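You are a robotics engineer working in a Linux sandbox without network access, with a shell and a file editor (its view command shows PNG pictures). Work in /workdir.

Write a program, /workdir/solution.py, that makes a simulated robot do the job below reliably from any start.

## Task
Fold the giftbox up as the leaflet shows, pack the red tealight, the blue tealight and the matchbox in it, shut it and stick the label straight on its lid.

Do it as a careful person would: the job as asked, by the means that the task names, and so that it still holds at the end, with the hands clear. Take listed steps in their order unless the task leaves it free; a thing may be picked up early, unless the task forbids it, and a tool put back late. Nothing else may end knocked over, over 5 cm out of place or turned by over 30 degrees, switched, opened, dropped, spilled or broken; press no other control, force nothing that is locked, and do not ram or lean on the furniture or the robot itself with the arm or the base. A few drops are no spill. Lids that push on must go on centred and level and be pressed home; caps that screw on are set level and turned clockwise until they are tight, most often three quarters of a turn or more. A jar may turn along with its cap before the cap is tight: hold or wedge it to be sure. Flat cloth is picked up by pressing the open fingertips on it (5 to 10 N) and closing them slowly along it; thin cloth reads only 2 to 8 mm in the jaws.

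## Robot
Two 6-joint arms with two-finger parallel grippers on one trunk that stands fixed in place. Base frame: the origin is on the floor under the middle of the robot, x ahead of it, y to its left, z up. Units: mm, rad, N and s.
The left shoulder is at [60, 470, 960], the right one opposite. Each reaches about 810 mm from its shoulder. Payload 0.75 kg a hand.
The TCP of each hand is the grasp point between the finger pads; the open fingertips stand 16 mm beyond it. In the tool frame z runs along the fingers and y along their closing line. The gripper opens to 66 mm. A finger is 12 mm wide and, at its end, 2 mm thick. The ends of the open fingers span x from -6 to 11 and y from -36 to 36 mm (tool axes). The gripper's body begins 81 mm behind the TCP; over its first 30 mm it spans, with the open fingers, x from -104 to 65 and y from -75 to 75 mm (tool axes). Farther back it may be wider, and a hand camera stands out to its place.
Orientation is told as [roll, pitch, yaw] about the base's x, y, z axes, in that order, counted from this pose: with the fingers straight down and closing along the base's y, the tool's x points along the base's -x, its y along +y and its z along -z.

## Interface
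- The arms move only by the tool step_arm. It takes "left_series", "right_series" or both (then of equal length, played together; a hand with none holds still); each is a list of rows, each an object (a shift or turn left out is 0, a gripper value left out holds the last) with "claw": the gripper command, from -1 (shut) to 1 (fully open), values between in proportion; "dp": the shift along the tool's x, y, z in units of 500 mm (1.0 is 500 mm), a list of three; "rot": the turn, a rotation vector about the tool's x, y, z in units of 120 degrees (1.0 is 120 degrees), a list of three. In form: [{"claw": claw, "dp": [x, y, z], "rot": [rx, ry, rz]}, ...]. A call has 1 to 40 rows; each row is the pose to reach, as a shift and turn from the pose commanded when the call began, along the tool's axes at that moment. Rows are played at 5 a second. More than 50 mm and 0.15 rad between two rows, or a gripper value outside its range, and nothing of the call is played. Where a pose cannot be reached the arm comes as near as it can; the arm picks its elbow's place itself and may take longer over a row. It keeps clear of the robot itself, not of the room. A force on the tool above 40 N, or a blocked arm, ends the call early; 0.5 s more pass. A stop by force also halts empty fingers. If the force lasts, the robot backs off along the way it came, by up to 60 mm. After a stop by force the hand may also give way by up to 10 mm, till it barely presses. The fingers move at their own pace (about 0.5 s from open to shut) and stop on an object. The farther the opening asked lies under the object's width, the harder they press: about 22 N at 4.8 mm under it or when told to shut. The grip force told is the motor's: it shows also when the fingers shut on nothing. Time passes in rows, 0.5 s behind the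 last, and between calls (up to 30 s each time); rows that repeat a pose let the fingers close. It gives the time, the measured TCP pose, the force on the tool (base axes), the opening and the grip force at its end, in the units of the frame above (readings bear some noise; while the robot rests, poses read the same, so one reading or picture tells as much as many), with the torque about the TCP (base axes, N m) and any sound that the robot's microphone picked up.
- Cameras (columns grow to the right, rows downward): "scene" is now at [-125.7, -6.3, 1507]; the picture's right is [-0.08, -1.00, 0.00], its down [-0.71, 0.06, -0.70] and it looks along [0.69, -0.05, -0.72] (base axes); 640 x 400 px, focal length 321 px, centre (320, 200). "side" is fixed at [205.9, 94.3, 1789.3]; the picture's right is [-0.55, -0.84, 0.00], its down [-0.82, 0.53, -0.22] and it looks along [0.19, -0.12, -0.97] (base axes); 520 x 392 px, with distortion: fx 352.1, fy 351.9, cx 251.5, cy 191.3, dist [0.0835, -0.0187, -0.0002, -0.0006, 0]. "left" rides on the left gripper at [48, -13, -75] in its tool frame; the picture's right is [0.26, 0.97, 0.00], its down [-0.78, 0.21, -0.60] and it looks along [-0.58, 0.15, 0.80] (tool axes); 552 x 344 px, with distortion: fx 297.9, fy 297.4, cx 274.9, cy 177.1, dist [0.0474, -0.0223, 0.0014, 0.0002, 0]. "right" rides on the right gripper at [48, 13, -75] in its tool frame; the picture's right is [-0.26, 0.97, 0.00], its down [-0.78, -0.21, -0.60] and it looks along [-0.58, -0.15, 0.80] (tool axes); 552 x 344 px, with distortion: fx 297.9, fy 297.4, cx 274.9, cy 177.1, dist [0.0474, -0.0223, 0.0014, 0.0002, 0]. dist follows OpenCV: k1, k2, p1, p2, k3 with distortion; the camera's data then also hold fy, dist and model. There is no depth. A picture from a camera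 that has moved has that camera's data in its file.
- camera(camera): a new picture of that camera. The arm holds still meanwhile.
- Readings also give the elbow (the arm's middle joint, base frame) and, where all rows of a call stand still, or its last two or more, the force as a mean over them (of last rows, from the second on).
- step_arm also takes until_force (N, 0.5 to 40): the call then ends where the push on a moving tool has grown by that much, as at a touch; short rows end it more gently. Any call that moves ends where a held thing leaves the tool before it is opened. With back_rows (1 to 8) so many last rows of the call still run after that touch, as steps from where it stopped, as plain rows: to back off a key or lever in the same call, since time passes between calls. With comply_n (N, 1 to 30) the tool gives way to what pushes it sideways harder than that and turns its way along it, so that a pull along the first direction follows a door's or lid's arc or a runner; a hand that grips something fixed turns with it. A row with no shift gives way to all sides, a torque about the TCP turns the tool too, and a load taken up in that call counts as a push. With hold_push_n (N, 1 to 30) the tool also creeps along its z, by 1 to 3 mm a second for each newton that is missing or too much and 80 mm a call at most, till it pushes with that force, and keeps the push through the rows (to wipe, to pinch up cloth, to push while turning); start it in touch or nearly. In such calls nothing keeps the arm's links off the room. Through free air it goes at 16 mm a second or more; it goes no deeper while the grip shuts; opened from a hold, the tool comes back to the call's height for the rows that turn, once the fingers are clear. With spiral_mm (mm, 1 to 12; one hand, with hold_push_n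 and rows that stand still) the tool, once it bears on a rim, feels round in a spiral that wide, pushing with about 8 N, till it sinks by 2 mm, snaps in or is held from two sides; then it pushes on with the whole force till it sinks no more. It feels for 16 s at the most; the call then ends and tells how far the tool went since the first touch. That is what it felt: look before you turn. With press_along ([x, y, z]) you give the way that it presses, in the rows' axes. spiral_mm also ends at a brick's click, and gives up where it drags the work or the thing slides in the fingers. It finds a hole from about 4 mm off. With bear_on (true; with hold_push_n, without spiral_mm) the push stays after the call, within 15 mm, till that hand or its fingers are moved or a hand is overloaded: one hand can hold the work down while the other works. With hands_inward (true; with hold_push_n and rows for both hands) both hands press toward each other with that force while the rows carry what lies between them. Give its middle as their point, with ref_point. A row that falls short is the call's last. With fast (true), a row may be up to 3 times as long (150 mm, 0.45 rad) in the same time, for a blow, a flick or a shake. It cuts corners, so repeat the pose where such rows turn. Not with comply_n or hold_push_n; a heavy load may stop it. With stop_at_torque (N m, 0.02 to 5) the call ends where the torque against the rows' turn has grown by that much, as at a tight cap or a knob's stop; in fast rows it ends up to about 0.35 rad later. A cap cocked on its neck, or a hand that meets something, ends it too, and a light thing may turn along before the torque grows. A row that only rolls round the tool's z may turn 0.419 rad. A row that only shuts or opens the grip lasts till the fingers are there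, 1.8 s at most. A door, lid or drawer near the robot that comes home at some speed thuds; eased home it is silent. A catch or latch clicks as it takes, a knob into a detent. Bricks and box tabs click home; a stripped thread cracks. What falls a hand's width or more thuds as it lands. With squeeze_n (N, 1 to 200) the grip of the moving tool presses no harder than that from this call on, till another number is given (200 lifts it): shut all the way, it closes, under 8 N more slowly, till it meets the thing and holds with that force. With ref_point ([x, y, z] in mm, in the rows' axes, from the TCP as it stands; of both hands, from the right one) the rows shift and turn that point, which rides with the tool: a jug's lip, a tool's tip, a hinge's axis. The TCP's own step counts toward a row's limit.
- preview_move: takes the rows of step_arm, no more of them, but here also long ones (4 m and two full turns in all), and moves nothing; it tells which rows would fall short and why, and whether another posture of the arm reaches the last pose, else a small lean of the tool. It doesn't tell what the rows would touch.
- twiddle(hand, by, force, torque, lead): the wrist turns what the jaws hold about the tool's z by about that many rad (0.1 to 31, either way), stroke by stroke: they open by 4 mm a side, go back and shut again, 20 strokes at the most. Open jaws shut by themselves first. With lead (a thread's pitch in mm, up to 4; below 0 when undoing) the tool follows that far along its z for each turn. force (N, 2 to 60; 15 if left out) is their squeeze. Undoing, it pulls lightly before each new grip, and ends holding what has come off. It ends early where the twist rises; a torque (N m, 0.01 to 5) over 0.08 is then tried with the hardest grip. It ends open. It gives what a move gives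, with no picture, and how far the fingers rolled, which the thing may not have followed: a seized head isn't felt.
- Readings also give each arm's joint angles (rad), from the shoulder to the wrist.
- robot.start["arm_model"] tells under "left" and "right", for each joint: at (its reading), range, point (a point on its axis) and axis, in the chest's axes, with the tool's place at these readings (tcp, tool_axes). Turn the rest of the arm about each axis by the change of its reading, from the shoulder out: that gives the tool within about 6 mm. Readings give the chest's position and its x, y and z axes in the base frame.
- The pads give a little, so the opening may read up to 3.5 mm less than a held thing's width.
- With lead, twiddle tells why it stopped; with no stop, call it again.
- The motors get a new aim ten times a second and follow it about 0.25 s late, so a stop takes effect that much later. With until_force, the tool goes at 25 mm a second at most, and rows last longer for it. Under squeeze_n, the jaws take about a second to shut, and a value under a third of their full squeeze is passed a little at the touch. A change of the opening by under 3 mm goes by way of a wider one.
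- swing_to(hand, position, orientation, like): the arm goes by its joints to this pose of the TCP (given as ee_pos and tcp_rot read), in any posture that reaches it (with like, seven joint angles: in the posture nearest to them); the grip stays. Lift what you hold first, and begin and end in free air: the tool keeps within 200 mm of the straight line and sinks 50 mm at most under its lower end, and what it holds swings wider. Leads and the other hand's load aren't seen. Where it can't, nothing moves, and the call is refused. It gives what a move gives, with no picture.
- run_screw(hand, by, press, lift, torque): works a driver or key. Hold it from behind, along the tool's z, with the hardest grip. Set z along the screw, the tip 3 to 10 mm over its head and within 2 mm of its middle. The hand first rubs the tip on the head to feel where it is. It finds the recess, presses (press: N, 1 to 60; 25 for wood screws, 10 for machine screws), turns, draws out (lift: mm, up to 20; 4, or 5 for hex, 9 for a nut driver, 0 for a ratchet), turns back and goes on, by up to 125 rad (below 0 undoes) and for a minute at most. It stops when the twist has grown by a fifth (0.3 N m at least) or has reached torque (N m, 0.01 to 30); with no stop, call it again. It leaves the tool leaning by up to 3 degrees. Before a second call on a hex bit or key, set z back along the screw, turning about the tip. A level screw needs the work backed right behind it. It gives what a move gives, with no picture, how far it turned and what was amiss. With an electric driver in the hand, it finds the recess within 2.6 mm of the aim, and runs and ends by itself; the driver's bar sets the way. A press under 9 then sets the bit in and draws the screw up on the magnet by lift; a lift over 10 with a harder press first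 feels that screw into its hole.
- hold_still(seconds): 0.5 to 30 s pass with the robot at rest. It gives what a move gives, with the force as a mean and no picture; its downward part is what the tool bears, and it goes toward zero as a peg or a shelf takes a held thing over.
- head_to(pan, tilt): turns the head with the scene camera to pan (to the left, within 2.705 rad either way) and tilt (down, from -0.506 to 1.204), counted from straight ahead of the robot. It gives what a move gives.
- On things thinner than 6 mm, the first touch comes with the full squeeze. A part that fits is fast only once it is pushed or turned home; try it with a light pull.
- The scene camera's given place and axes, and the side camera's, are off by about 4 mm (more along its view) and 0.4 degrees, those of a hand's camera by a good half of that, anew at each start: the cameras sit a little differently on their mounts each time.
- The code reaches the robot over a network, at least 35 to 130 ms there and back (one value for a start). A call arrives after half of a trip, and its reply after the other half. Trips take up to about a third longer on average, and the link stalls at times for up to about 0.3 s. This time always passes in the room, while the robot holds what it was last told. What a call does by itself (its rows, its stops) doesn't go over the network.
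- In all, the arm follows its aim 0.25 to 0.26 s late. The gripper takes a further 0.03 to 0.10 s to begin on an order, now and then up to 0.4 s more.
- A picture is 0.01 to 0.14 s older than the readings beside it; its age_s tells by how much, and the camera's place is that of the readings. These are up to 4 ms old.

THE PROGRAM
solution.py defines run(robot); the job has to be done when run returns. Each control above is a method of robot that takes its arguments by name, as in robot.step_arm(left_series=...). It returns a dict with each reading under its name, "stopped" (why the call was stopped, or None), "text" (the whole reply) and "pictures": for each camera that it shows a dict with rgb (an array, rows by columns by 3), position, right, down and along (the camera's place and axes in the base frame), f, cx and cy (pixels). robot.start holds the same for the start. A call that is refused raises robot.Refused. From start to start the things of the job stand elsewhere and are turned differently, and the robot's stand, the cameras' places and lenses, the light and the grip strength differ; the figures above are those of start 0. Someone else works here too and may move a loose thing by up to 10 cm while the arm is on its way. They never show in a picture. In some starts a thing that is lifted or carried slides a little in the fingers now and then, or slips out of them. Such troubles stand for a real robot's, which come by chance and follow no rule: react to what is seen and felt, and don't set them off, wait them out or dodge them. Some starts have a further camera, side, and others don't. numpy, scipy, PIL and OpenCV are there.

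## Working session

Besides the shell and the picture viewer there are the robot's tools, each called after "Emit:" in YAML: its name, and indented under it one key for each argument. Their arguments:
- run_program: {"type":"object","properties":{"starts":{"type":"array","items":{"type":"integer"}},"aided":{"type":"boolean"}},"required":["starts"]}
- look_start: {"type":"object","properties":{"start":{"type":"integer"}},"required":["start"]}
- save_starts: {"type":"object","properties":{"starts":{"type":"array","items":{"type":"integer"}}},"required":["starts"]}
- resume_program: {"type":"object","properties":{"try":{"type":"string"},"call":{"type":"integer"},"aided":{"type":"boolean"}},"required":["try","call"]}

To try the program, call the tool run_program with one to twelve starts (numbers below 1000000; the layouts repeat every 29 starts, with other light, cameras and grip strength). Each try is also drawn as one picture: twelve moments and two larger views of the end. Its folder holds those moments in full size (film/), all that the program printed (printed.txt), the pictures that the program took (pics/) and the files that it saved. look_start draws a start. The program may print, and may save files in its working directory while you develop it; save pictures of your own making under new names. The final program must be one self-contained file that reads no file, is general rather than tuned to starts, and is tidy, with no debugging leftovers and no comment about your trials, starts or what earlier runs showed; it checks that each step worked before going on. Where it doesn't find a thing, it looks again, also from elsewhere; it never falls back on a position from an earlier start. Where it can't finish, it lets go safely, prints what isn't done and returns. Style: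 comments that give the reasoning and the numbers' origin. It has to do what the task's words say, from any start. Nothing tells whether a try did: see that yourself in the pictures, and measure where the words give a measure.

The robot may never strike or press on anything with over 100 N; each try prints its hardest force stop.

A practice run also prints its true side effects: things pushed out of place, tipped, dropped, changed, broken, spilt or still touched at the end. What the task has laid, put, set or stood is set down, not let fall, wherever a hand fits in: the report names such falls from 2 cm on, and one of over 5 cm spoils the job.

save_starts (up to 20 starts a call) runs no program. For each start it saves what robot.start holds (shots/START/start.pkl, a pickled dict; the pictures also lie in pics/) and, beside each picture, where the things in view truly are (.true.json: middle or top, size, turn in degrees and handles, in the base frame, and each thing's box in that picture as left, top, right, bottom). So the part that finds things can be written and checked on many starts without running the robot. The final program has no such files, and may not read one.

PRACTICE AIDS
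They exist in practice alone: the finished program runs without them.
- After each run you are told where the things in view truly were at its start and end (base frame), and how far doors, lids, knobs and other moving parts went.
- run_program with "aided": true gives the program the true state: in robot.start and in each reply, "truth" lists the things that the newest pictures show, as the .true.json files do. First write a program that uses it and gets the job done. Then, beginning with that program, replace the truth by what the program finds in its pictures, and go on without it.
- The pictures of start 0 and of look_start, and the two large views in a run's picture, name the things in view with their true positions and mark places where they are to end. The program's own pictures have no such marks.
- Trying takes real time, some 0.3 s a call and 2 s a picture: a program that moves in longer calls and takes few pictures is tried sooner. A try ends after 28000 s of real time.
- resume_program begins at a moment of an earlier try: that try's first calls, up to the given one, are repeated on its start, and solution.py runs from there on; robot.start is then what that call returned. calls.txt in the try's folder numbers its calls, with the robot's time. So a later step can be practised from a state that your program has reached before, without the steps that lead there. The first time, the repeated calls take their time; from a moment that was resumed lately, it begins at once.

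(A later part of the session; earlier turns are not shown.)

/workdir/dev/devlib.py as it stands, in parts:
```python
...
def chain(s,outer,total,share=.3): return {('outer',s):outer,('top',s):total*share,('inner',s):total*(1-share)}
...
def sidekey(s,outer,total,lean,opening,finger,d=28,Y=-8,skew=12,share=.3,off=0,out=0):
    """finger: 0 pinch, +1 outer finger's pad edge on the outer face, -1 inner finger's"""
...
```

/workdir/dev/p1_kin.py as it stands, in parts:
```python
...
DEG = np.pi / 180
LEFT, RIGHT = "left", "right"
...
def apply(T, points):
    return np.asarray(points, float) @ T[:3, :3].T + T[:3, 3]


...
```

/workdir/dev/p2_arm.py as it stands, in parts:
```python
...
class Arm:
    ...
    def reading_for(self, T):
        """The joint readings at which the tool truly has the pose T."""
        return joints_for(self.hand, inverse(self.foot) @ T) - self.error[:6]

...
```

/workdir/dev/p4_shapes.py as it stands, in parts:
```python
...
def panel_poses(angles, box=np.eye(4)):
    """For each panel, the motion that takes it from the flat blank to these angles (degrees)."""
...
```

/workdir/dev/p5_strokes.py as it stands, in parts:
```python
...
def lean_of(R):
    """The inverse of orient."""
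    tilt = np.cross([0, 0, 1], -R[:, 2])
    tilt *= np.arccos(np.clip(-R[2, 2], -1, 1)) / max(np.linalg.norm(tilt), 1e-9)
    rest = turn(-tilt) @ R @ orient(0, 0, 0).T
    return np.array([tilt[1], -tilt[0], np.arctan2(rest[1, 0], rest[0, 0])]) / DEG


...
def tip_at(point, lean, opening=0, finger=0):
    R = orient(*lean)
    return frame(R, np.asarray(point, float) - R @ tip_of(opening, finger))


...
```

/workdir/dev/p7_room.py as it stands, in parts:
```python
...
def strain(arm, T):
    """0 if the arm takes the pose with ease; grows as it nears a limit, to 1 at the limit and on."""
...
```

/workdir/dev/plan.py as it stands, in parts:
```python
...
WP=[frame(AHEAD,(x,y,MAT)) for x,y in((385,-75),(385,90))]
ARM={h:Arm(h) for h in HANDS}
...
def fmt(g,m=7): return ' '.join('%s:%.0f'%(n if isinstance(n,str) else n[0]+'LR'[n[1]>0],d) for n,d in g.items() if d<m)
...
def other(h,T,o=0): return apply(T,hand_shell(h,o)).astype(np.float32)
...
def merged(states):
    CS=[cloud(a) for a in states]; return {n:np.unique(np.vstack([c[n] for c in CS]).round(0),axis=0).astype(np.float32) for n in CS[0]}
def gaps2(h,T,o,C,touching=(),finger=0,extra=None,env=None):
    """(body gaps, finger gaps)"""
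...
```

```bash
cd /workdir/dev; cat devlib.py plan.py lib.py mk.sh
```

```text
import pickle, time
np.set_printoptions(linewidth=200,suppress=True,precision=1)
SHORT={'giftbox ':'','right ':'R','left ':'L',' wall':'','outer':'out','inner':'in','front':'f','back':'b',' ear':'ear','lid wing':'wing',' flap':''}
def short(n):
    for a,b in SHORT.items(): n=n.replace(a,b)
    return n
def tstate(r):
    o=[]
    for t in r.get('truth',[]):
        if t['name']=='giftbox': o.append('box %s %.0f t%s'%(np.array(t['centre']).astype(int),t['yaw'],t['tilt']))
        elif 'now' in t and abs(t['now'])>0.35: o.append(('%s %.0f' if abs(t['now'])>9 else '%s %.1f')%(short(t['name']),t['now']))
    return ', '.join(sorted(o))
class DevRig(Worker):
    def __init__(s,robot): s.log=[]; s.n=0; s.truth={short(t['name']):dict(t,n=0) for t in robot.start.get('truth',[])}; super().__init__(robot)
    def call(s,name,**k):
        r=super().call(name,**k); s.n+=1
        s.log.append(dict(name=name,n=s.n,r={a:b for a,b in r.items() if a!='pictures'}))
        for t in r.get('truth',[]): s.truth[short(t['name'])]=t; t['n']=s.n
        if name=='camera': pickle.dump(dict(cam=k['camera'],pic=r['pictures'][k['camera']],arms=s.arms,head=s.head_error,truth=s.truth,box=s.box),open('view_%03d.pkl'%s.n,'wb'))
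        if r['stopped']: print('   STOP',s.n,r['stopped'][:110])
        for l in r['text'].split('\n'):
            if l.split(':')[0].replace('left_','').replace('right_','') not in('time_s','ee_pos','tcp_rot','contact_force','torque','opening','grasp_force','joint angles','elbow','chest position','chest axes','head pan, tilt','mean force','taken','stops so far') and 'joints allow' not in l and not l.startswith('stopped'): print('   TEXT',s.n,l[:160])
        return r
    def pic(s,*cams):
        for c in cams: r=s.call('camera',camera=c)
        return r
    def show(s,tag,B=None,hands=HANDS):
        o='%d %s t%.0f '%(s.n,tag,s.reply['time_s'])
        for h in hands:
            a=s.arms[h]; p=apply(a.pose,TIP); m=-s.miss(h); F=a.force
            if B is not None: p=apply(inverse(B),p); m=B[:3,:3].T@m; F=B[:3,:3].T@F
            o+='%s%s e%s F%s o%.0f '%(h[0],p,m,np.round(F).astype(int),a.opening)
        print(o,'|',tstate(s.log[-1]['r'] if s.log else s.reply))
    def note(s,*w): print('  ',s.n,*w)
    def save(s,name='state'):
        d={k:v for k,v in s.__dict__.items() if k not in('robot','log','reply') and not callable(v)}
        pickle.dump(d,open('%s_%d.pkl'%(name,s.n),'wb')); print('SAVED',name,s.n)
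    def load(s,path):
        s.__dict__.update(pickle.load(open(path,'rb')))
    def dump(s): pickle.dump(dict(log=s.log,start=s.robot.start),open('log.pkl','wb'))
def load_cal4(rig):
    C=pickle.load(open('/workdir/dev/cal4.pkl','rb'))
    for h,a in rig.arms.items():
        x=C[h]['x']; a.error=np.r_[x[:6]/200,x[12:15],x[15:17]/500,-x[19:23]/200*GS]; a.goal=a.pose
GS=-1
def aim(p,along,xdir,point=TIP):
    z=unit(along); x=unit(np.asarray(xdir,float)-z*np.dot(z,xdir)); R=np.column_stack([x,np.cross(z,x),z])
    return frame(R,np.asarray(p,float)-R@point)
def ang(g,name):
    for t in g.log[-1]['r'].get('truth',[]):
        if short(t['name'])==name: return t['now']
    return float('nan')
def boxframe(g,old=None):
    for t in (g.log[-1]['r'] if g.log else g.reply).get('truth',[]):
        if t['name']=='giftbox': return frame(rz(t['yaw']*DEG),(*t['centre'][:2],748))
    return old
def sweep(g,B,hand,state,name,spot,angles,leans,opening,finger,force,speed=60,extra=(0,0,0),**opt):
    keys=[]
    for a in angles:
        P=panel_poses({**state,name:a})[name]; T=touch(P,name,spot,lean_at(leans,a),opening,finger)
        keys.append((B@T,claw_for(opening),B[:3,:3]@(P[:3,2]*(force(a) if callable(force) else force)+extra)))
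    g.move({hand:keys},speed=speed,**opt); return keys
def pin(g,B,hand,xy,lean,force=22,opening=0,high=60):
    H=lambda z:B@tip_at((*xy,z),lean)
    g.move({hand:[(H(high),claw_for(opening)),H(13)]},free=True); g.settle([hand])
    g.move({hand:[H(4),(H(4),None,np.array([0,0,-force]))]},speed=30); return H
def flap_under(g,B,hand,Y):
    s=MIRROR[hand]; F=lambda x,y,z:B[:3,:3]@np.array([x,y,z],float)
    def P(x,z,roll=12,op=66): return B@aim((s*x,Y,z),(-s*np.sin(roll*DEG),0,-np.cos(roll*DEG)),(0,-1,0),np.array([4.5,-op/2*s,16.]))
    g.move({hand:[(P(220,40),1),P(220,10)]},free=True); g.settle([hand])
    N=6
    g.move({hand:[P(220,1),(P(220,1),1,F(0,0,-4)),(P(213,1),1,F(-s*2,0,-4)),(P(213,1),1,F(-s*N,0,-3)),(P(213,1),1,F(-s*N,0,-3))]},speed=20)
    g.move({hand:[(P(213,7),1,F(-s*N,0,0)),P(213,7),P(222,7)]},speed=20); g.show('lifted',B,[hand])
    g.move({hand:[P(222,7,30),P(221,1,30),(P(220,1,30),1,F(0,0,-3))]},speed=60)
    g.move({hand:[(P(208,1,30),1,F(-2*s,0,-3))]},speed=20); g.show('under',B,[hand])
    return P
def overlay(model,view,reach=3,S=1.0,flip=False):
    im=cv2.resize(view.rgb.clip(0,255).astype(np.uint8)[:,:,::-1],None,fx=S,fy=S,interpolation=cv2.INTER_CUBIC)
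    _,_,uv,_,backed=model.edges(view); m=model.match(view,reach); ok=(m.weight>0)&(abs(m.misses(model.poses()))<1.5)
    for p,b,o,e in zip(uv,backed,ok,m.expected):
        c=(128,128,128) if not e else ((255,255,0) if b else (0,255,255)) if o else ((255,0,0) if b else (0,0,255))
        cv2.circle(im,tuple(np.round(((p+.5)*S-.5)*8).astype(int)),8,c,-1,cv2.LINE_AA,3)
    return im[::-1,::-1].copy() if flip else im
def tile(ims,cols,out='/workdir/pics/a.png'):
    H=max(i.shape[0] for i in ims);W=max(i.shape[1] for i in ims); M=np.zeros((H*((len(ims)+cols-1)//cols),W*cols,3),np.uint8)
    for k,i in enumerate(ims): M[k//cols*H:k//cols*H+i.shape[0],k%cols*W:k%cols*W+i.shape[1]]=i
    cv2.imwrite(out,M)

import sys,types,copyreg
_m=types.ModuleType('devsol'); sys.modules['devsol']=_m
for _k,_v in list(globals().items()):
    if isinstance(_v,type) and _v.__module__==globals().get('__name__','builtins'): _v.__module__='devsol'; setattr(_m,_k,_v)
def true_things(g):
    T=g.truth
    if 'label' in T: g.room.solids['feeder']=apply(frame(rz(T['label']['yaw']*DEG),(*T['label']['centre'][:2],MAT)),np.vstack([shell((-60,60),(-7,111),(0,75)),shell((-38,38),(-31,0),(70,77))]))
    for k in('red tealight','blue tealight','matchbox'):
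        if k in T: g.room.solids[k]=shell((-25,25),(-25,25),(0,22))+[*T[k]['centre'][:2],MAT]
def grip(skew,Y,out=0,al=70,d=24):
    PT=panel_poses({('top',-1):10,('inner',-1):al-10})['inner',-1]
    u=PT[:3,:3]@[-np.cos(skew*DEG),np.sin(skew*DEG),0]; n=PT[:3,2]
    R=np.column_stack([np.cross(n,-u),n,-u]); R=R if R[1,0]<0 else R*[-1,-1,1]
    return frame(R,apply(PT,[-168-d,Y,1])+u*out-R@[4.5,0,12])
def roll(a,y,G,lift=0):
    p=np.array([0,y,1.]); R=rx(a*DEG); return frame(R,p-R@p+R@[0,0,lift])@G
def regrip(g,A,B):
    g.move({LEFT:[(A,claw_for(12)),A,A,B]},speed=100); g.settle([LEFT],1.5,2); g.move({LEFT:[(B,-1),B,B]}); g.show('regrip',g.box.frame,[LEFT])
def dpin(g,xy,lean,force=22,hand=RIGHT,opening=0):
    H=lambda z:g.box.frame@tip_at((*xy,z),mirrored(lean,MIRROR[hand]))
    g.travel(hand,H(22),claw_for(opening)); g.move({hand:[H(10)]},free=True); g.settle([hand])
    g.move({hand:[H(4),(H(4),None,np.array([0,0,-force]))]},speed=30); g.show('pin',g.box.frame,[hand])
def unpin(g,hand=RIGHT):
    T=g.arms[hand].goal; g.move({hand:[T,shifted(T,[0,0,18])]},speed=60)
def skey(g,hand,crease,panel,spot,a,leans,opening=0,finger=0,off=0,push=0,inward=0,side=-1,dx=0):
    s=MIRROR[hand]; P=panel_poses({**g.box.angles,crease:a})[panel]; B=g.box.frame
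    T=touch(P,panel,spot,mirrored(lean_at(leans,a),s),opening,finger*s,side)
    way=P[:3,:3]@[*PANELS[panel][2],0]
    return (B@shifted(T,side*P[:3,2]*off+[dx,0,0]),claw_for(opening),B[:3,:3]@(-side*P[:3,2]*push-way*inward))
def arc(a,b,step=8): return np.linspace(a,b,int(abs(b-a)/step)+2)[1:]
_cm=camera_mount
def camera_mount(hand,reply): return _cm(hand,reply) if hand in reply['pictures'] else None
def dgaps(g,hand,T,o,angles,name=None,finger=0):
    out={}; P=panel_poses(angles,g.box.frame); C={n:apply(P[n],PANEL_POINTS[n]) for n in P}
    C['other']=g.room.obstacles(hand,box=False,without=list(g.room.solids)); C.update(g.room.solids)
    for n,p in C.items():
        p=((p-T[:3,3])@T[:3,:3]).astype(np.float32); p=p[(np.abs(p-[-20,0,-100])<[115,100,140]).all(1)]
        if not len(p): continue
        d=body_distance(hand,p).min()
        if n!=name: d=min(d,finger_distance(p,o).min())
        elif finger: d=min(d,FINGER.distance(p*[1,-finger,1]-[0,o/2,0]).min())
        out[n]=d-1
    pts=apply(T,hand_shell(hand,o)); out['deck']=np.max(pts[:,::2]-DECK,axis=1).min()-10; out['mat']=pts[:,2].min()-MAT
    out['strain']=10-10*strain(g.arms[hand],T)
    return out
def dstroke(g,hand,crease,panel,spot,angles,leans,opening=0,finger=0,push=0,speed=70,side=-1,tag=None,**opt):
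    keys=[skey(g,hand,crease,panel,spot,a,leans,opening,finger,push=push,side=side) for a in angles]; worst={}
    for a,k in zip(angles,keys):
        for n,d in dgaps(g,hand,k[0],opening,{**g.box.angles,crease:a},panel,finger*MIRROR[hand]).items():
            if d<worst.get(n,(4,))[0]: worst[n]=(round(float(d)),round(a))
    r=g.move({hand:keys},speed=speed,**opt); g.box[crease]=angles[-1]
    g.show(tag or '%s %d'%(crease,angles[-1]),g.box.frame,[hand])
    if worst: print('      close',worst)
    return r
def tsync(g,*names):
    t=g.truth['giftbox']; g.box.place[:]=np.r_[np.array(t['centre'][:2])+g.offset[:2],(t['yaw']+g.offset[2])*DEG]
TN={'f':'front','b':'back','lid':'lid','tuck':'tuck'}
for _s,_c in((-1,'L'),(1,'R')):
    TN.update({_c+'out':('outer',_s),_c+'wall top':('top',_s),_c+'in':('inner',_s),_c+'fear':('front ear',_s),_c+'bear':('back ear',_s),_c+'wing':('wing',_s)})
def async_(g):
    for k,n in TN.items():
        if k in g.truth and g.truth[k]['n']>=g.n-1: g.box[n]=g.truth[k]['now']
    for s in 'LR':
        for k,n,y in((s+'bear','back',46),(s+'fear','front',-46)):
            if k in g.truth and g.truth[k]['n']>=g.n-1 and g.truth[n[0]]['n']<g.n-1 and 'pivot' in g.truth[k]:
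                ax=np.array(g.truth[k]['axis']); g.box[n]=np.degrees(np.arctan2(abs(ax[2]),np.sign(y)*ax[0]*np.sign(ax[2])))
def chain(s,outer,total,share=.3): return {('outer',s):outer,('top',s):total*share,('inner',s):total*(1-share)}
def sidehand(s,lean,skew): return ry(s*lean*DEG)@rx(skew*DEG)@orient(0,0,0)
def sidekey(s,outer,total,lean,opening,finger,d=28,Y=-8,skew=12,share=.3,off=0,out=0):
    """finger: 0 pinch, +1 outer finger's pad edge on the outer face, -1 inner finger's"""
    P=panel_poses(chain(s,outer,total,share))['inner',s]; R=sidehand(s,lean,skew); pt=apply(P,[s*(168+d+out),Y,1 if finger==0 else -off])
    ydir=np.sign(R[0,1]*s)
    T=frame(R,pt-R@(TIP+[np.sign(skew)*min(4,abs(skew)/3),finger*ydir*opening/2,0]))
    if finger==1:   # the wall's end may meet the pad before the tip meets the wall
        gap=(apply(inverse(T),apply(P,[s*213.4,Y,0]))[1]*ydir-opening/2)
        if gap>0: T=shifted(T,R[:,1]*ydir*gap)
    return T
def dkeys(g,hand,items,touching,speed=60,tag='',**opt):
    """items: (T in box frame, opening, angles[, push])"""
    worst={}; B=g.box.frame
    for k,it in enumerate(items):
        for n,d in dgaps(g,hand,B@it[0],max(it[1],0),{**g.box.angles,**it[2]}).items():
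            if n not in touching and d<worst.get(n,(9,))[0]: worst[n]=(round(float(d)),k)
    r=g.move({hand:[(B@it[0],claw_for(it[1]),B[:3,:3]@np.array(it[3],float) if len(it)>3 else None) for it in items]},speed=speed,**opt)
    for n,a in items[-1][2].items(): g.box[n]=a
    g.show(tag,B,[hand])
    if worst: print('      close',worst)
    return r
_ts=tstate
def only(*keys):
    global tstate
    tstate=lambda r:', '.join(x for x in _ts(r).split(', ') if x.startswith(keys))
# offline orientation search at the working poses, right hand / right side only (mirror for left)
from lib import *
WP=[frame(AHEAD,(x,y,MAT)) for x,y in((385,-75),(385,90))]
ARM={h:Arm(h) for h in HANDS}
def env(fx=300,px=-205): return np.vstack([shell((-330,330),(px-30,px+10),(25,85),20),shell((fx,fx+120),(-70,165),(0,76),14)]).astype(np.float32)
ENV=env()
def armcost(h,T): return sum(strain(ARM[h],W@T) for W in WP)
def cloud(angles,skip=()): 
    P=panel_poses(angles); return {n:apply(P[n],PANEL_POINTS[n]).astype(np.float32) for n in P if n not in skip}
def gaps(h,T,o,C,name=None,finger=0,extra=None):
    out={}; R=T[:3,:3].astype(np.float32); t=T[:3,3].astype(np.float32)
    for n,p in list(C.items())+[('env',ENV)]+([('other',extra)] if extra is not None else []):
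        p=(p-t)@R; p=p[(np.abs(p-[-20,0,-100])<[115,100,140]).all(1)]
        if not len(p): continue
        d=body_distance(h,p).min()
        if n!=name: d=min(d,finger_distance(p,o).min()+(2 if n not in('env','other') else -4))
        elif finger: d=min(d,FINGER.distance(p*[1,-finger,1]-[0,o/2,0]).min()+2)
        out[n]=d-1
    c=apply(T,np.vstack([b.corners for b in BODY[h]])); out['mat']=(c[:,2]-np.where(abs(c[:,0])>250,15,0)).min()-4
    return out
def pen(g,m=9): return sum(max(0,m-d)**2/10 for d in g.values())
def fmt(g,m=7): return ' '.join('%s:%.0f'%(n if isinstance(n,str) else n[0]+'LR'[n[1]>0],d) for n,d in g.items() if d<m)
def pins(h,tips,states,on='floor',extra=None,top=3,o=0,spins=range(-60,240,30)):
    CS=[cloud(a) if isinstance(a,dict) and not any(isinstance(v,np.ndarray) for v in a.values()) else a for a in states]
    C={n:np.vstack([c[n] for c in CS]) for n in CS[0]}; s=MIRROR[h]
    for tip in tips:
        best=[]
        for x in [(a,b,k) for a in range(-10,51,10) for b in range(-40,41,10) if np.hypot(a,b)<=52 for k in spins]:
            T=tip_at((*tip,4)[:3],mirrored(x,s)); a=armcost(h,T)
            if a>.6: continue
            g=gaps(h,T,o,C,on,0,extra); best.append((pen(g,14)+5*a+(np.hypot(*x[:2])/35)**2,x,fmt(g,13)))
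        best.sort(key=lambda b:b[0]); print(tip,[('%.1f'%c,x,g) for c,x,g in best[:top]])
def stroke(h,name,spot,states,modes=((0,0),),extra=None,w=3,side=-1,step=15,spins=range(-75,241,30),more=None,m=9):
    s=MIRROR[h]; S=[(a,panel_poses(a)[name],cloud(a),spot[i] if isinstance(spot,list) else spot) for i,a in enumerate(states)]
    X=np.array([(a,b,k) for a in range(-60,61,step) for b in range(-60,61,step) if np.hypot(a,b)<=62 for k in spins],float)
    def cost(x,st,o,f):
        T=touch(st[1],name,st[3],mirrored(x,s),o,f*s,side); a=armcost(h,T)
        if a>3: return 500+a,T,{},a,0
        g=gaps(h,T,o,st[2],name,f*s,extra); t=side*(apply(inverse(st[1]),apply(T,tip_of(o,f*s)))[2]-1)-1
        return pen(g,m)+6*a+max(0,t-TT)*TW+(np.hypot(*x[:2])/50)**2+(more(x,T,st) if more else 0),T,g,a,t
    Q=Rotation.from_matrix([orient(*x) for x in X]).as_quat(); D=2*np.arccos(np.clip(abs(Q@Q.T),0,1)); D=np.maximum(D,abs(X[:,2]-X[:,2:])*DEG*.8)
    for o,f in modes:
        C=[np.array([cost(x,st,o,f)[0] for x in X]) for st in S]; J=C[0]; back=[]
        for c in C[1:]: M=J[:,None]+w*D**2; back.append(M.argmin(0)); J=M.min(0)+c
        k=[J.argmin()]
        for b in back[::-1]: k.append(b[k[-1]])
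        xs=X[k[::-1]].copy(); rng=np.random.default_rng(0)
        loc=lambda i,x:cost(x,S[i],o,f)[0]+w*sum(np.sum(turn_of(orient(*x).T@orient(*xs[j]))**2) for j in(i-1,i+1) if 0<=j<len(xs))
        for it in range(5):
            for i in range(len(xs)):
                b=loc(i,xs[i])
                for _ in range(15):
                    x=xs[i]+rng.normal(size=3)*7/(1+it*.6); c=loc(i,x)
                    if c<b: b=c; xs[i]=x
        print('mode',o,f,'J %.1f'%J.min())
        for x,st in zip(xs,S):
            c,T,g,a,t=cost(x,st,o,f); print('  ',st[0].get(name),tuple(np.round(x).astype(int).tolist()),'c%.1f arm%.1f t%.0f'%(c,a,t),fmt(g))
def other(h,T,o=0): return apply(T,hand_shell(h,o)).astype(np.float32)
TT,TW=0,1.
def merged(states):
    CS=[cloud(a) for a in states]; return {n:np.unique(np.vstack([c[n] for c in CS]).round(0),axis=0).astype(np.float32) for n in CS[0]}
def gaps2(h,T,o,C,touching=(),finger=0,extra=None,env=None):
    """(body gaps, finger gaps)"""
    out={}; R=T[:3,:3].astype(np.float32); t=T[:3,3].astype(np.float32)
    for n,p in list(C.items())+[('env',ENV if env is None else env)]+([('other',extra)] if extra is not None else []):
        p=(p-t)@R; p=p[(np.abs(p-[-20,0,-100])<[115,100,140]).all(1)]
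        if not len(p): continue
        hi=p[p[:,2]<-50]
        d=body_distance(h,hi).min() if len(hi) else 40
        if n not in touching:
            f=FINGER.distance(np.c_[p[:,0],abs(p[:,1])-o/2,p[:,2]].astype(np.float32)); d=min(d,(f+np.interp(p[:,2],[-60,0],[2,8])*(n not in('env','other'))).min())
        elif finger: d=min(d,FINGER.distance(p*[1,-finger,1]-[0,o/2,0]).min()+7)
        out[n]=d-1
    c=apply(T,np.vstack([b.corners for b in BODY[h]])); out['mat']=(c[:,2]-np.where(abs(c[:,0])>250,22,0)).min()
    return out
def optimise(h,stations,knots,init=None,extra=None,m=15,w=3,iters=6,env=None,spins=range(-75,241,30),seed=0,lean=50,quiet=False):
    """stations: list of (a, pose(lean)->T, opening, finger, cloud, touching, more)"""
    s=MIRROR[h]; A=np.array([st[0] for st in stations]); knots=np.array(knots,float); rng=np.random.default_rng(seed)
    def cost(x,st,full=False):
        T=st[1](mirrored(x,s)); a=armcost(h,T)
        if a>3 and not full: return 200+10*a
        g=gaps2(h,T,st[2],st[4],st[5],st[3]*s,extra,env); c=pen(g,m)+6*a+(np.hypot(*x[:2])/lean)**2+(st[6](x,T) if len(st)>6 and st[6] else 0)
        return (c,g,a) if full else c
    if init is None:
        X=np.array([(a,b,k) for a in range(-45,61,15) for b in range(-45,46,15) if np.hypot(a,b)<=62 for k in spins],float)
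        Q=Rotation.from_matrix([orient(*x) for x in X]).as_quat(); D=2*np.arccos(np.clip(abs(Q@Q.T),0,1)); D=np.maximum(D,abs(X[:,2]-X[:,2:])*DEG*.8)
        C=[np.array([cost(x,stations[abs(A-k).argmin()]) for x in X]) for k in knots]; J=C[0]; back=[]
        for c in C[1:]: M=J[:,None]+3*w*D**2; back.append(M.argmin(0)); J=M.min(0)+c
        k=[J.argmin()]
        for b in back[::-1]: k.append(b[k[-1]])
        xs=X[k[::-1]].copy()
    else: xs=np.array([lean_at(init,k) for k in knots])
    at=lambda xs,a:np.array([np.interp(a,knots,c) for c in xs.T])
    def part(xs,i):
        lo,hi=knots[max(i-1,0)],knots[min(i+1,len(knots)-1)]
        return sum(cost(at(xs,st[0]),st) for st in stations if (lo<st[0] or i==0) and (st[0]<hi or i==len(knots)-1))*len(knots)/len(A)+w*sum(np.sum(turn_of(orient(*xs[j]).T@orient(*xs[j+1]))**2) for j in range(len(xs)-1))
    for it in range(iters):
        for i in range(len(xs)):
            b=part(xs,i)
            for _ in range(14):
                y=xs.copy(); y[i]+=rng.normal(size=3)*[1,1,1.8]*6/(1+it*.5); c=part(y,i)
                if c<b: b=c; xs=y
    xs=xs.round(); R=[cost(at(xs,st[0]),st,True) for st in stations]; table={int(k):tuple(int(v) for v in x) for k,x in zip(knots,xs)}
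    worst={}
    for st,(c,g,a) in zip(stations,R):
        for n,d in g.items():
            if d<worst.get(n,(m-2,))[0]: worst[n]=(d,st[0])
    print('cost %.1f arm %.1f'%(np.mean([r[0] for r in R]),max(r[2] for r in R)),table,' '.join('%s:%.0f@%.0f'%(n if isinstance(n,str) else n[0]+'LR'[n[1]>0],*v) for n,v in worst.items()))
    return table
def stroke_stations(h,crease,panel,spot,angles,base,vary=({},),o=0,f=0,side=-1,tw=.3,tt=6):
    out=[]; s=MIRROR[h]
    for a in angles:
        st={**base,crease:a}; P=panel_poses(st)[panel]
        def more(x,T,P=P): return tw*max(0,side*(apply(inverse(P),apply(T,tip_of(o,f*s)))[2]-1)-1-tt)
        out.append((a,lambda x,P=P:touch(P,panel,spot,x,o,f*s,side),o,f,merged([{**st,**(v(a) if callable(v) else v)} for v in vary]),(panel,),more))
    return out
import glob,os
for _f in sorted(glob.glob('/workdir/dev/p[0-9]*_*.py'))+['/workdir/dev/devlib.py']: exec(compile(open(_f).read(),_f,'exec'))
def draw(scenes,out='/workdir/pics/a.png',views=((0,0),(90,0),(0,90)),S=1.0,size=(380,300),centre=(0,30,90)):
    """scenes: list of (angles,[(hand,T,opening)],extra convex list). views: (azimuth,elevation)"""
    cols=[]
    for sc in scenes:
        angles,hands=sc[:2]; extra=sc[2] if len(sc)>2 else []
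        row=[]
        for az,el in views:
            V=rx((el-90)*DEG)@rz(-az*DEG)   # x right, y up, z toward viewer
            im=np.full((size[1],size[0],3),255,np.uint8); polys=[]
            for n,T in panel_poses(angles).items():
                P=apply(T,np.c_[np.array(PANELS[n][3],float),np.ones(len(PANELS[n][3]))]); polys.append((P,(200,170,255),False))
            for h,T,o in hands:
                f=FINGER.corners+[0,o/2,0]
                for c in [f,f*[1,-1,1]]+[b.corners for b in BODY[h]]: polys.append((apply(T,c),(150,150,150) if h==LEFT else (200,140,90),True))
            for c in extra: polys.append((c,(120,200,120),True))
            for P,col,hull in sorted(polys,key=lambda p:(p[0].mean(0)@V[2])):
                q=((P-centre)@V.T)[:,:2]*[S,-S]+np.array(size)/2; q=np.round(q*8).astype(np.int32)
                if hull: q=cv2.convexHull(q)
                ov=im.copy(); cv2.fillPoly(ov,[q],col,shift=3); im=cv2.addWeighted(ov,.55,im,.45,0); cv2.polylines(im,[q],True,(40,40,40),1,cv2.LINE_AA,3)
            cv2.rectangle(im,(0,0),(size[0]-1,size[1]-1),(0,0,0)); row.append(im)
        cols.append(np.hstack(row))
    cv2.imwrite(out,np.vstack(cols))
def loadview(path,latest=None):
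    d=pickle.load(open(path,'rb')); 
    if d['cam'] in HANDS:
        arm=d['arms'][d['cam']]
        if latest is not None: arm.error=latest['arms'][d['cam']].error
        d['view']=hand_view(arm,d['pic'])
    else:
        G=camera_pose(d['pic']); e=d['head']; d['view']=View(d['pic'],lambda:G@frame(turn(e[:3]),e[3:]))
    return d
def offline(start=4,state=None):
    class Fake: pass
    f=Fake(); f.start=pickle.load(open('/workdir/shots/%d/start.pkl'%start,'rb')); g=DevRig(f)
    if state: g.load(state)
    return g
#!/bin/bash
cd /workdir/dev; (echo "import os; os.environ[\"OMP_NUM_THREADS\"]=os.environ[\"OPENBLAS_NUM_THREADS\"]=\"1\""; cat p[0-9]*_*.py devlib.py $1) > ../solution.py; python3 -m py_compile ../solution.py
```

```bash
cd /workdir/dev; for f in e21 e24 e25 e26 t; do echo "#### $f"; cat $f.py; done
```

```text
#### e21
def run(robot):
    g=DevRig(robot); true_things(g)
    for h in HANDS: g.rest(h)
    g.call('head_to',pan=0,tilt=0.88); v=g.view('scene'); g.room.box=find_blank(v); true_things(g); print(g.box.place[:2],g.box.place[2]/DEG,g.truth['giftbox']['centre'])
    for h in HANDS:
        print(h,g.calibrate(h),g.arms[h].error[:6]/DEG,g.arms[h].error[6:9]); g.rest(h)
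    g.save(); B=g.box.frame
    F=lambda x,y,z:B[:3,:3]@np.array([x,y,z],float)
    dpin(g,(20,0),(25,0,0))
    g.travel(LEFT,B@tip_at((-190,0,60),(-12,0,0)),1)
    P=flap_under(g,B,LEFT,0)
    g.move({LEFT:[(P(205,2,30,o),o/33-1) for o in(56,46,36,28,22,18,18)]+[(P(205+(181-205)*t,2+24*t,30,18*(1-t)),18*(1-t)/33-1) for t in np.linspace(0,1,7)]},speed=60); g.show('pinch',B,[LEFT])
    g.move({LEFT:[B@grip(0,0,d=26),B@grip(0,0,d=26,al=85)]},speed=40); g.show('steep',B,[LEFT]); g.save()
    G=grip(15,15,al=85); regrip(g,B@grip(0,0,d=26,al=85),B@G)
    g.box['top',-1]=10; g.box['inner',-1]=75
    unpin(g); dpin(g,(20,-75),(10,0,150),24)
    for a in(15,26,34,42,50):
        g.move({LEFT:[B@roll(a,-46,G,2)]},speed=60); g.show('roll %d'%a,B,[LEFT])
    g.pic('scene')
    g.move({LEFT:[B@roll(35,-46,G),B@roll(22,-46,G)]},speed=80); g.show('down',B,[LEFT])
    unpin(g)
    g.move({LEFT:[B@roll(10,-46,G),B@roll(0,-46,G)]},speed=80); g.show('flat',B,[LEFT]); g.box['front']=22
    dpin(g,(50,25),(20,0,120))
    T=g.arms[LEFT].goal
    g.move({LEFT:[(T,1),T,T,shifted(T,F(-10,0,0)),shifted(T,F(-10,0,50))]},speed=80); g.show('let go',B,[LEFT]); g.pic('scene','left','right')
    g.save()
#### e24
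def run(robot):
    g=DevRig(robot); g.load('/workdir/runs/027_start13/state_57.pkl'); B=g.box.frame; g.offset=np.r_[g.box.place[:2]-[386.4,-19],g.box.place[2]/DEG+90]
    F=lambda x,y,z:B[:3,:3]@np.array([x,y,z],float)
    G=grip(15,15,al=85); regrip(g,B@grip(0,0,d=26,al=85),B@G)
    g.box['top',-1]=10; g.box['inner',-1]=75
    unpin(g); g.box.place[1]+=60; B=g.box.frame
    g.move({LEFT:[B@G]},speed=50); g.show('dragged',B,[LEFT]); g.pic('scene')
    dpin(g,(50,-75),(5,-10,0),24)
    g.move({LEFT:[B@roll(a,-46,G,2) for a in arc(0,52)]},speed=80); g.call('hold_still',seconds=8); g.show('roll',B,[LEFT])
    g.move({LEFT:[B@roll(a,-46,G) for a in arc(52,28)]},speed=80); g.show('down',B,[LEFT])
    unpin(g)
    g.move({LEFT:[B@roll(a,-46,G) for a in arc(28,0)]},speed=80); g.show('flat',B,[LEFT]); g.box['front']=26
    dpin(g,(85,78),(37,10,10),26)
    G1=grip(-42,-15,al=85); regrip(g,B@G,B@G1); G=G1
    g.move({LEFT:[B@roll(-a,46,G,2) for a in arc(0,62)]},speed=80); g.show('roll',B); g.pic('scene'); g.call('hold_still',seconds=15); g.show('roll',B,[LEFT])
    g.move({LEFT:[B@roll(-a,46,G) for a in arc(62,36)]},speed=80); g.show('down',B,[LEFT])
    T=g.arms[RIGHT].goal; g.move({RIGHT:[T,shifted(T,F(8,0,15)),shifted(T,F(90,0,90))]},speed=90)
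    g.move({LEFT:[B@roll(-a,46,G) for a in arc(36,0)]},speed=80); g.show('flat',B,[LEFT]); g.box['back']=34
    dpin(g,(42,18),(20,0,-40),26)
    T=g.arms[LEFT].goal
    g.move({LEFT:[(T,1),T,T,shifted(T,F(-10,0,0)),shifted(T,F(-10,0,50))]},speed=80); g.show('let go',B,[LEFT]); g.box['top',-1]=2; g.box['inner',-1]=45; g.pic('scene')
    g.save(); tsync(g); B=g.box.frame
    leans={22:(13,-22,93),50:(17,-15,93),75:(20,-12,92),100:(20,-10,92),142:(20,-10,92)}
    S=('front','front',(-35,-84)); T=skey(g,LEFT,*S,24,leans,34,1)[0]
    g.travel(LEFT,shifted(T,F(0,-6,25)),claw_for(34)); g.move({LEFT:[shifted(T,F(0,-6,0))]},free=True); g.settle([LEFT])
    g.move({LEFT:[T]},speed=30)
    dstroke(g,LEFT,*S,arc(24,145),leans,34,1,2.3); g.call('hold_still',seconds=25); g.show('held',B,[LEFT])
    dstroke(g,LEFT,*S,arc(145,72),leans,34,1,0,90)
    g.move({LEFT:[shifted(g.arms[LEFT].goal,F(0,0,40))]},speed=80); g.show('up',B,[LEFT]); g.box['front']=85; g.pic('scene','left')
    g.save(); tsync(g); B=g.box.frame
    leans={16:(55,-6,89),30:(58,-5,86),60:(55,10,64),90:(32,18,66),120:(17,10,63),143:(12,7,64)}
    S=('back','tuck',(-92,195))
    g.travel(LEFT,skey(g,LEFT,*S,30,leans,off=10,dx=-70)[0],-1); g.move({LEFT:[skey(g,LEFT,*S,30,leans,off=10)]},free=True); g.settle([LEFT])
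    dstroke(g,LEFT,*S,arc(30,52),leans); dstroke(g,LEFT,*S,arc(52,42),leans)
    unpin(g); dpin(g,(190,0),(20,0,60),28); g.save()
    a=42
    for b in(60,90,120,145): dstroke(g,LEFT,*S,arc(a,b),leans,speed=100); a=b
    g.pic('scene'); g.call('hold_still',seconds=25); g.show('held',B,[LEFT])
    dstroke(g,LEFT,*S,arc(a,72),leans,speed=100); g.pic('scene'); g.save()
#### e25
def run(robot):
    g=DevRig(robot); g.load('/workdir/runs/034_start13/state_129.pkl'); tsync(g); B=g.box.frame
    F=lambda x,y,z:B[:3,:3]@np.array([x,y,z],float)
    g.box['back']=82.5; g.box['front']=84.5; g.box['inner',-1]=40
    g.move({LEFT:[shifted(g.arms[LEFT].goal,F(-70,5,0))]})
    def ear(hand,name,y,leans,top,hold):
        s=MIRROR[hand]; n=(name,s); S=(n,n,(s*147,y))
        g.travel(hand,shifted(skey(g,hand,*S,0,leans,off=8)[0],F(s*30,0,15)),-1); g.move({hand:[skey(g,hand,*S,0,leans,off=8)]},free=True); g.settle([hand])
        a=0
        for b in(25,50,75,100,125,top):
            dstroke(g,hand,*S,arc(a,b),leans,speed=80); a=b; async_(g); print('     wall',g.box[name.split()[0]]); g.box['back']=82.5; g.box['front']=84.5
        g.call('hold_still',seconds=hold); g.show('held',B,[hand])
        dstroke(g,hand,*S,arc(a,65),leans,speed=100); async_(g); print('     wall',g.box[name.split()[0]])
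        g.move({hand:[shifted(g.arms[hand].goal,F(s*15,0,50))]})
    ear(LEFT,'back ear',69,{0:(32,20,4),35:(36,6,-1),70:(20,-8,-4),105:(10,-19,-13),148:(10,-32,-10)},150,10)
    ear(LEFT,'front ear',-69,{0:(0,-23,129),35:(5,-15,141),70:(15,-4,153),105:(18,5,159),148:(15,8,160)},150,10)
    g.pic('scene','left'); g.save()
#### e26
def run(robot):
    g=DevRig(robot); g.load('/workdir/runs/035_start13/state_158.pkl'); tsync(g); B=g.box.frame
    F=lambda x,y,z:B[:3,:3]@np.array([x,y,z],float)
    g.box['back']=82; g.box['front']=84; g.box['inner',-1]=40; g.box['front ear',-1]=93; g.box['back ear',-1]=88
    only('box','Lin','Lout','Lwall','Lfear','Lbear','f ','b ')
    s=-1; hand=LEFT; side=[(n,s) for n in('outer','top','inner')]
    unpin(g); dpin(g,(60,8),(0,-20,180),24)
    K=lambda outer,total,lean,o,f,**k:(sidekey(s,outer,total,lean,o,f,**k),o,chain(s,outer,total,k.get('share',.3)))
    g.travel(hand,B@K(0,42,40,30,0,out=35,share=.05,skew=5)[0],claw_for(30)); g.settle([hand])
    dkeys(g,hand,[K(0,42,40,30,0,share=.05,skew=5),K(0,42,44,0,0,share=.05,skew=5),K(0,42,44,0,0,share=.05,skew=5)],side,tag='pinch'); g.save()
    for rng in((10,20,30,40),(50,60,70),(80,91)):
        dkeys(g,hand,[K(o,42-o*.3,90-o-(42-o*.3),0,0,skew=np.interp(o,[0,40],[5,12])) for o in rng],side,tag='raise %d'%rng[-1])
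    g.pic('scene'); g.save()
    dkeys(g,hand,[K(91,15,-16,o,1) for o in (6,14,22,30)],side,tag='open')
    dkeys(g,hand,[K(91,t,np.interp(t,[15,85],[-16,20]),30,1) for t in (25,35,45,55,65,75,85)],side,tag='over')
    dkeys(g,hand,[K(91,85,20,o,1) for o in (22,14,6,0,0)]+[K(91,85,-3,0,-1)],side,tag='swap'); g.save()
    def C(t,extra=1.5):
        share=np.interp(t,[85,180],[.3,.5]); x=s*apply(panel_poses(chain(s,90,t,share))['inner',s],[s*196,0,0])[0]
        return K(90,t,0,max(117+extra-x,0),-1,share=share)
    dkeys(g,hand,[K(91,85,-3,o,-1) for o in (8,16,24,32,38)],side,tag='spread')
    for rng in((95,105,115),(125,135,145),(155,165),(172,180)):
        dkeys(g,hand,[C(t) for t in rng],side,speed=30,tag='down %d'%rng[-1])
    T=g.arms[hand].goal
    g.move({hand:[(shifted(T,F(s*3,0,0)),-1)]*4}); g.show('squeeze',B,[hand]); g.pic('scene',hand); g.save()
    g.move({hand:[(T,claw_for(30))]*4}); g.show('open',B,[hand])
    g.move({hand:[shifted(T,F(0,-10,60))]}); g.show('up',B,[hand]); g.pic('scene',hand); g.save()
#### t
from plan import *
s=1
base={'front':84,'back':82,('front ear',1):86,('back ear',1):86}
ex=other(LEFT,tip_at((-60,8,4),(0,-20,-180)))
def K(outer,total,lean,o,f,**k): return (sidekey(s,outer,total,lean,o,f,**k),o,chain(s,outer,total,k.get('share',.3)))
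def C(t,extra=1.5):
    share=np.interp(t,[85,180],[.3,.5]); x=s*apply(panel_poses(chain(s,90,t,share))['inner',s],[s*196,0,0])[0]
    return K(90,t,0,max(117+extra-x,0),-1,share=share,skew=27,Y=0)
L=[K(0,42,35,30,1,share=.05,skew=0,Y=0),K(4,62,25,30,1,share=.1,skew=3,Y=0)]+[K(o,66,l,30,1,share=.15,skew=k,Y=0) for o,l,k in((20,22,8),(40,20,18),(60,20,25),(75,20,27),(91,20,27))]+[K(91,85,20,30,1,skew=27,Y=0),K(91,85,20,0,1,skew=27,Y=0),K(91,85,-3,0,-1,skew=27,Y=0),K(91,85,-3,38,-1,skew=27,Y=0)]+[C(t) for t in(110,140,180)]
for T,o,a in L:
    print(list(a.values()),np.round(lean_of(T[:3,:3])),'%.0f'%o,round(armcost(RIGHT,T),1),fmt(gaps2(RIGHT,T,o,merged([{**base,**a},{**base,**a,'back':90}]),[(n,1) for n in('outer','top','inner')],0,ex),18))
draw([({**base,**L[k][2]},[(RIGHT,L[k][0],L[k][1])]) for k in(0,3,7,12)],views=((0,0),(90,0)),size=(420,220),centre=(130,0,90))
```

```bash
cd /workdir; ls runs/036_start13 runs/036_start13/pics runs/035_start13/pics pics | head -100; cat shots/13/pics/000_scene.true.json | head -c 5000
```

```text
pics:
a.png
b.png
m0.png

runs/035_start13/pics:
159_scene.json
159_scene.png
190_scene.json
190_scene.png
191_left.json
191_left.png

runs/036_start13:
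calls.txt
film
film.png
pics
printed.txt
solution.py
state_167.pkl
state_171.pkl
state_174.pkl
state_182.pkl
state_186.pkl
view_171.pkl
view_181.pkl
view_182.pkl
view_185.pkl
view_186.pkl

runs/036_start13/pics:
193_left.json
193_left.png
208_scene.json
208_scene.png
218_scene.json
218_scene.png
219_left.json
219_left.png
222_scene.json
222_scene.png
223_left.json
223_left.png
{"time_s": 0.0, "things": [{"name": "giftbox", "centre": [386.0, -19.0, 749.0], "size": [231.0, 92.0, 2.0], "yaw": -90.0, "tilt": 0, "foot_top_z": [748.0, 750.0], "box": [275, 261, 360, 292]}, {"name": "red tealight", "centre": [321.0, 325.0, 759.0], "size": [55.0, 55.0, 22.0], "yaw": -3.0, "tilt": 0, "foot_top_z": [748.0, 770.0], "box": [175, 289, 199, 312]}, {"name": "giftbox inside", "top": [390.0, -19.0, 750.0], "size": [192.0, 66.0], "yaw": -90.0}, {"name": "blue tealight", "centre": [585.0, 296.0, 759.0], "size": [55.0, 55.0, 22.0], "yaw": 100.0, "tilt": 0, "foot_top_z": [748.0, 770.0], "box": [207, 218, 226, 234]}, {"name": "matchbox", "centre": [468.0, 309.0, 756.0], "size": [53.0, 36.0, 16.0], "yaw": -104.0, "tilt": 0, "foot_top_z": [748.0, 764.0], "box": [194, 248, 217, 264]}, {"name": "label", "centre": [441.0, -324.0, 823.0], "size": [75.0, 62.0, 0.0], "yaw": -90.0, "tilt": 0, "foot_top_z": [823.0, 824.0], "box": [407, 231, 439, 249]}, {"name": "giftbox front wall", "centre": [317.0, -19.0, 749.0], "moves": "turns", "axis": [0.0, 1.0, 0.0], "pivot": [340.0, -19.0, 749.0], "now": 0.0, "shut_open": [90.0, 0.0], "box": [275, 288, 361, 308]}, {"name": "giftbox right front ear", "centre": [319.0, -152.0, 749.0], "handles": [[323.0, -167.0, 749.0]], "moves": "turns", "axis": [-1.0, 0.0, 0.0], "pivot": [317.0, -133.0, 749.0], "now": -0.0, "shut_open": [90.0, 0.0], "box": [359, 288, 376, 304]},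 {"name": "giftbox right outer wall", "centre": [387.0, -159.0, 749.0], "moves": "turns", "axis": [-1.0, 0.0, 0.0], "pivot": [387.0, -135.0, 749.0], "now": 0.0, "shut_open": [90.0, 0.0], "box": [355, 260, 377, 289]}, {"name": "giftbox left inner wall", "centre": [386.0, 171.0, 749.0], "handles": [[386.0, 187.0, 749.0]], "moves": "turns", "axis": [1.0, 0.0, 0.0], "pivot": [386.0, 148.0, 749.0], "now": -0.0, "shut_open": [90.0, 0.0], "box": [239, 266, 259, 293]}, {"name": "giftbox right wall top", "centre": [387.0, -185.0, 749.0], "moves": "turns", "axis": [-1.0, 0.0, 0.0], "pivot": [387.0, -182.0, 749.0], "now": -0.0, "shut_open": [90.0, 0.0], "box": [371, 260, 378, 287]}, {"name": "giftbox left wall top", "centre": [386.0, 146.0, 749.0], "moves": "turns", "axis": [1.0, 0.0, 0.0], "pivot": [386.0, 144.0, 749.0], "now": -0.0, "shut_open": [90.0, 0.0], "box": [256, 265, 260, 293]}, {"name": "giftbox right inner wall", "centre": [387.0, -210.0, 749.0], "handles": [[387.0, -225.0, 749.0]], "moves": "turns", "axis": [-1.0, 0.0, 0.0], "pivot": [387.0, -187.0, 749.0], "now": -0.0, "shut_open": [90.0, 0.0], "box": [373, 260, 394, 287]}, {"name": "giftbox left outer wall", "centre": [386.0, 120.0, 749.0], "moves": "turns", "axis": [1.0, 0.0, 0.0], "pivot": [386.0, 97.0, 749.0], "now": 0.0, "shut_open": [90.0, 0.0], "box": [257, 264, 277, 293]}, {"name": "giftbox back wall", "centre": [456.0, -19.0, 749.0], "moves": "turns", "axis": [0.0, -1.0, 0.0], "pivot": [432.0, -19.0, 749.0], "now": -0.0, "shut_open": [90.0, 0.0], "box": [277, 248, 354, 264]}, {"name": "giftbox right back ear", "centre": [454.0, -152.0, 749.0], "handles": [[451.0, -167.0, 749.0]], "moves": "turns", "axis": [-1.0, 0.0, 0.0], "pivot": [457.0, -133.0, 749.0], "now": 0.0, "shut_open": [90.0, 0.0], "box": [353, 249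, 368, 260]}]}
```

View /workdir/runs/036_start13/film.png

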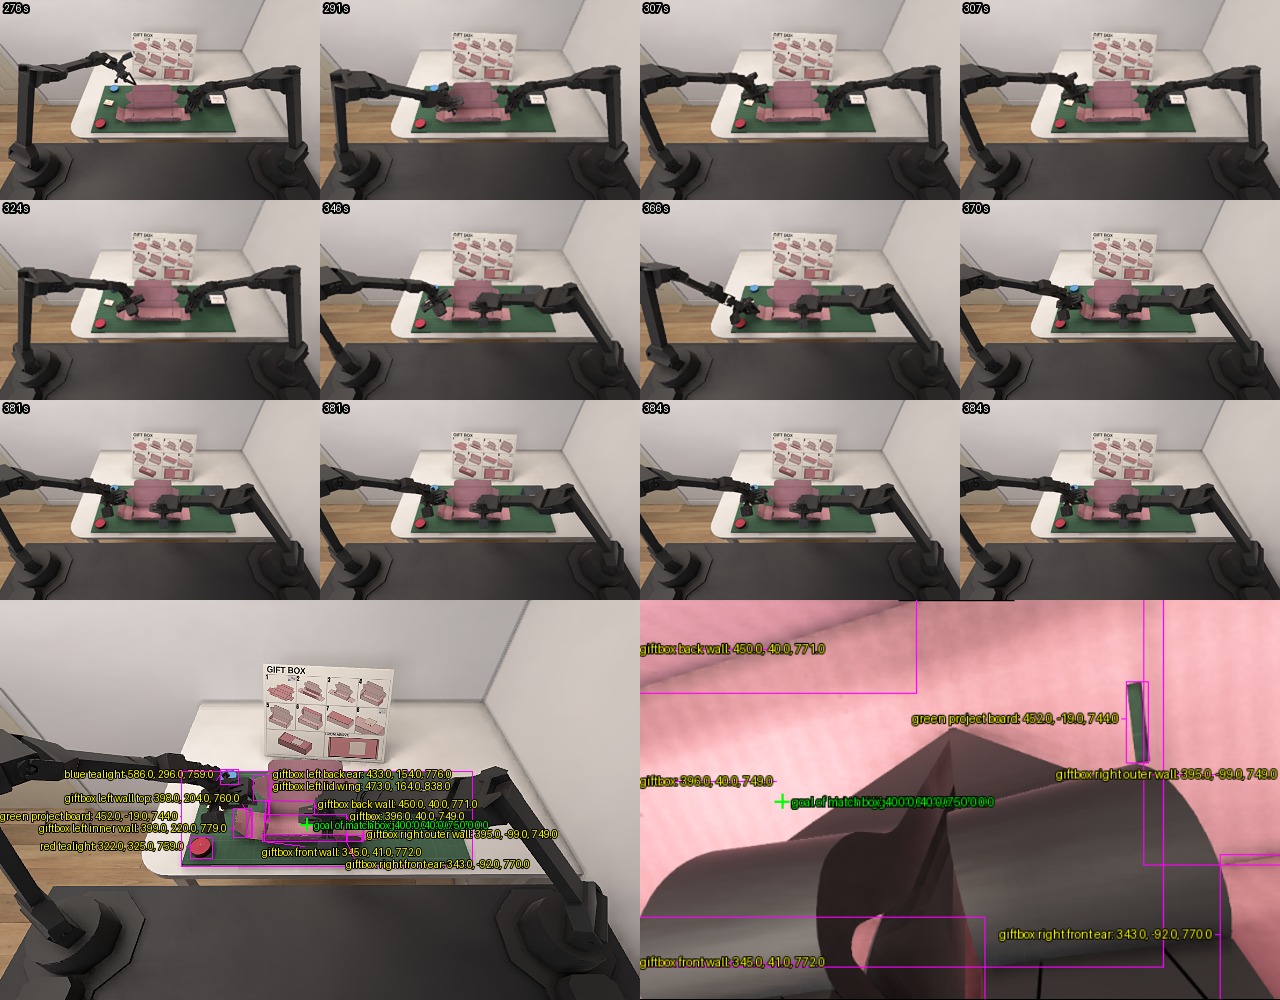

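View /workdir/start0/pics/000_scene.png

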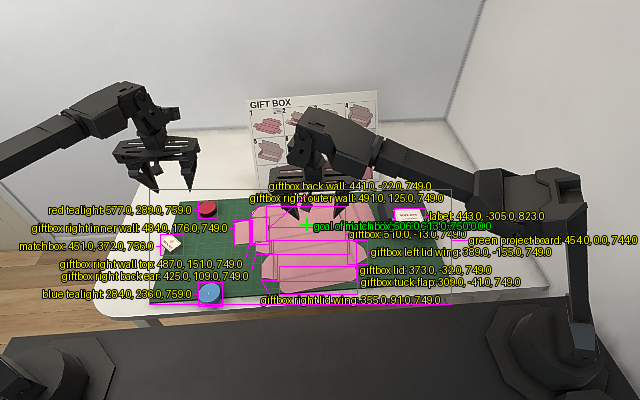

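```bash
cd /workdir/dev; export OMP_NUM_THREADS=1; cat > t.py <<'E'
from plan import *
import sys
s=1
base={'front':84,'back':82,('front ear',1):86,('back ear',1):86}
ex=other(LEFT,tip_at((-85,8,4),(0,-20,-180)))
def K(outer,total,lean,o,f,**k): return (sidekey(s,outer,total,lean,o,f,**k),o,chain(s,outer,total,k.get('share',.3)))
def C(t,skew,Y,lean=0,extra=1.5):
    share=np.interp(t,[85,180],[.3,.5]); x=s*apply(panel_poses(chain(s,90,t,share))['inner',s],[s*196,0,0])[0]
    return K(90,t,lean,max(117+extra-x,0),-1,share=share,skew=skew,Y=Y)
def rep(L):
  for T,o,a in L:
    print(np.round(list(a.values())),np.round(lean_of(T[:3,:3])),'%.0f'%o,[round(strain(ARM[RIGHT],W@T),1) for W in WP],[np.round(ARM[RIGHT].reading_for(W@T)[3:]/DEG) for W in WP],fmt(gaps2(RIGHT,T,o,merged([{**base,**a},{**base,**a,'back':88}]),[(n,1) for n in('outer','top','inner')],0,ex),18))
L=[K(0,42,28,30,1,share=.05,skew=0,Y=0),K(4,62,22,30,1,share=.1,skew=3,Y=0)]+[K(o,66,l,30,1,share=.15,skew=k,Y=0) for o,l,k in((20,20,8),(40,16,18),(60,14,25),(75,12,27),(91,12,27))]+[K(91,85,12,30,1,skew=27,Y=0),K(91,85,-3,38,-1,skew=27,Y=0)]+[C(t,k,Y) for t,k,Y in((110,30,0),(140,33,-4),(180,35,-6))]
rep(L)
E
python3 t.py
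```

```text
[ 0.  2. 40.] [28. -0.  0.] 30 [0, 0] [array([ 50.,  36., -23.]), array([41., 33.,  7.])] env:3
[ 4.  6. 56.] [22. -3. -1.] 30 [0, 0] [array([37., 32., -5.]), array([24., 34., 27.])] 
[20. 10. 56.] [20. -8. -1.] 30 [0, 0] [array([30., 27.,  6.]), array([13., 33., 40.])] 
[40. 10. 56.] [ 15. -18.  -3.] 30 [np.float64(0.2), 0] [array([ 4., 18., 37.]), array([-10.,  32.,  64.])] 
[60. 10. 56.] [ 13. -25.  -3.] 30 [np.float64(0.3), 0] [array([-28.,  17.,  73.]), array([-26.,  35.,  80.])] 
[75. 10. 56.] [ 11. -27.  -3.] 30 [0, 0] [array([-37.,  21.,  84.]), array([-29.,  40.,  83.])] 
[91. 10. 56.] [ 11. -27.  -3.] 30 [0, 0] [array([-38.,  22.,  86.]), array([-28.,  42.,  83.])] 
[91. 26. 59.] [ 11. -27.  -3.] 30 [0, 0] [array([-40.,  21.,  88.]), array([-29.,  41.,  84.])] 
[91. 26. 59.] [ -3. -27.   1.] 38 [0, 0] [array([-41.,  37.,  83.]), array([-30.,  57.,  78.])] 
[90. 39. 71.] [ -0. -30.   0.] 32 [0, 0] [array([-51.,  31.,  95.]), array([-35.,  51.,  85.])] front earR:17 back earR:18
[90. 58. 82.] [ -0. -33.   0.] 26 [0, 0] [array([-62.,  30., 108.]), array([-41.,  49.,  91.])] tuck:16 front earR:10 back earR:10
[90. 90. 90.] [ -0. -35.   0.] 9 [0, 0] [array([-72.,  29., 118.]), array([-46.,  46.,  97.])] front:10 tuck:16 front earR:9 back earR:11
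```

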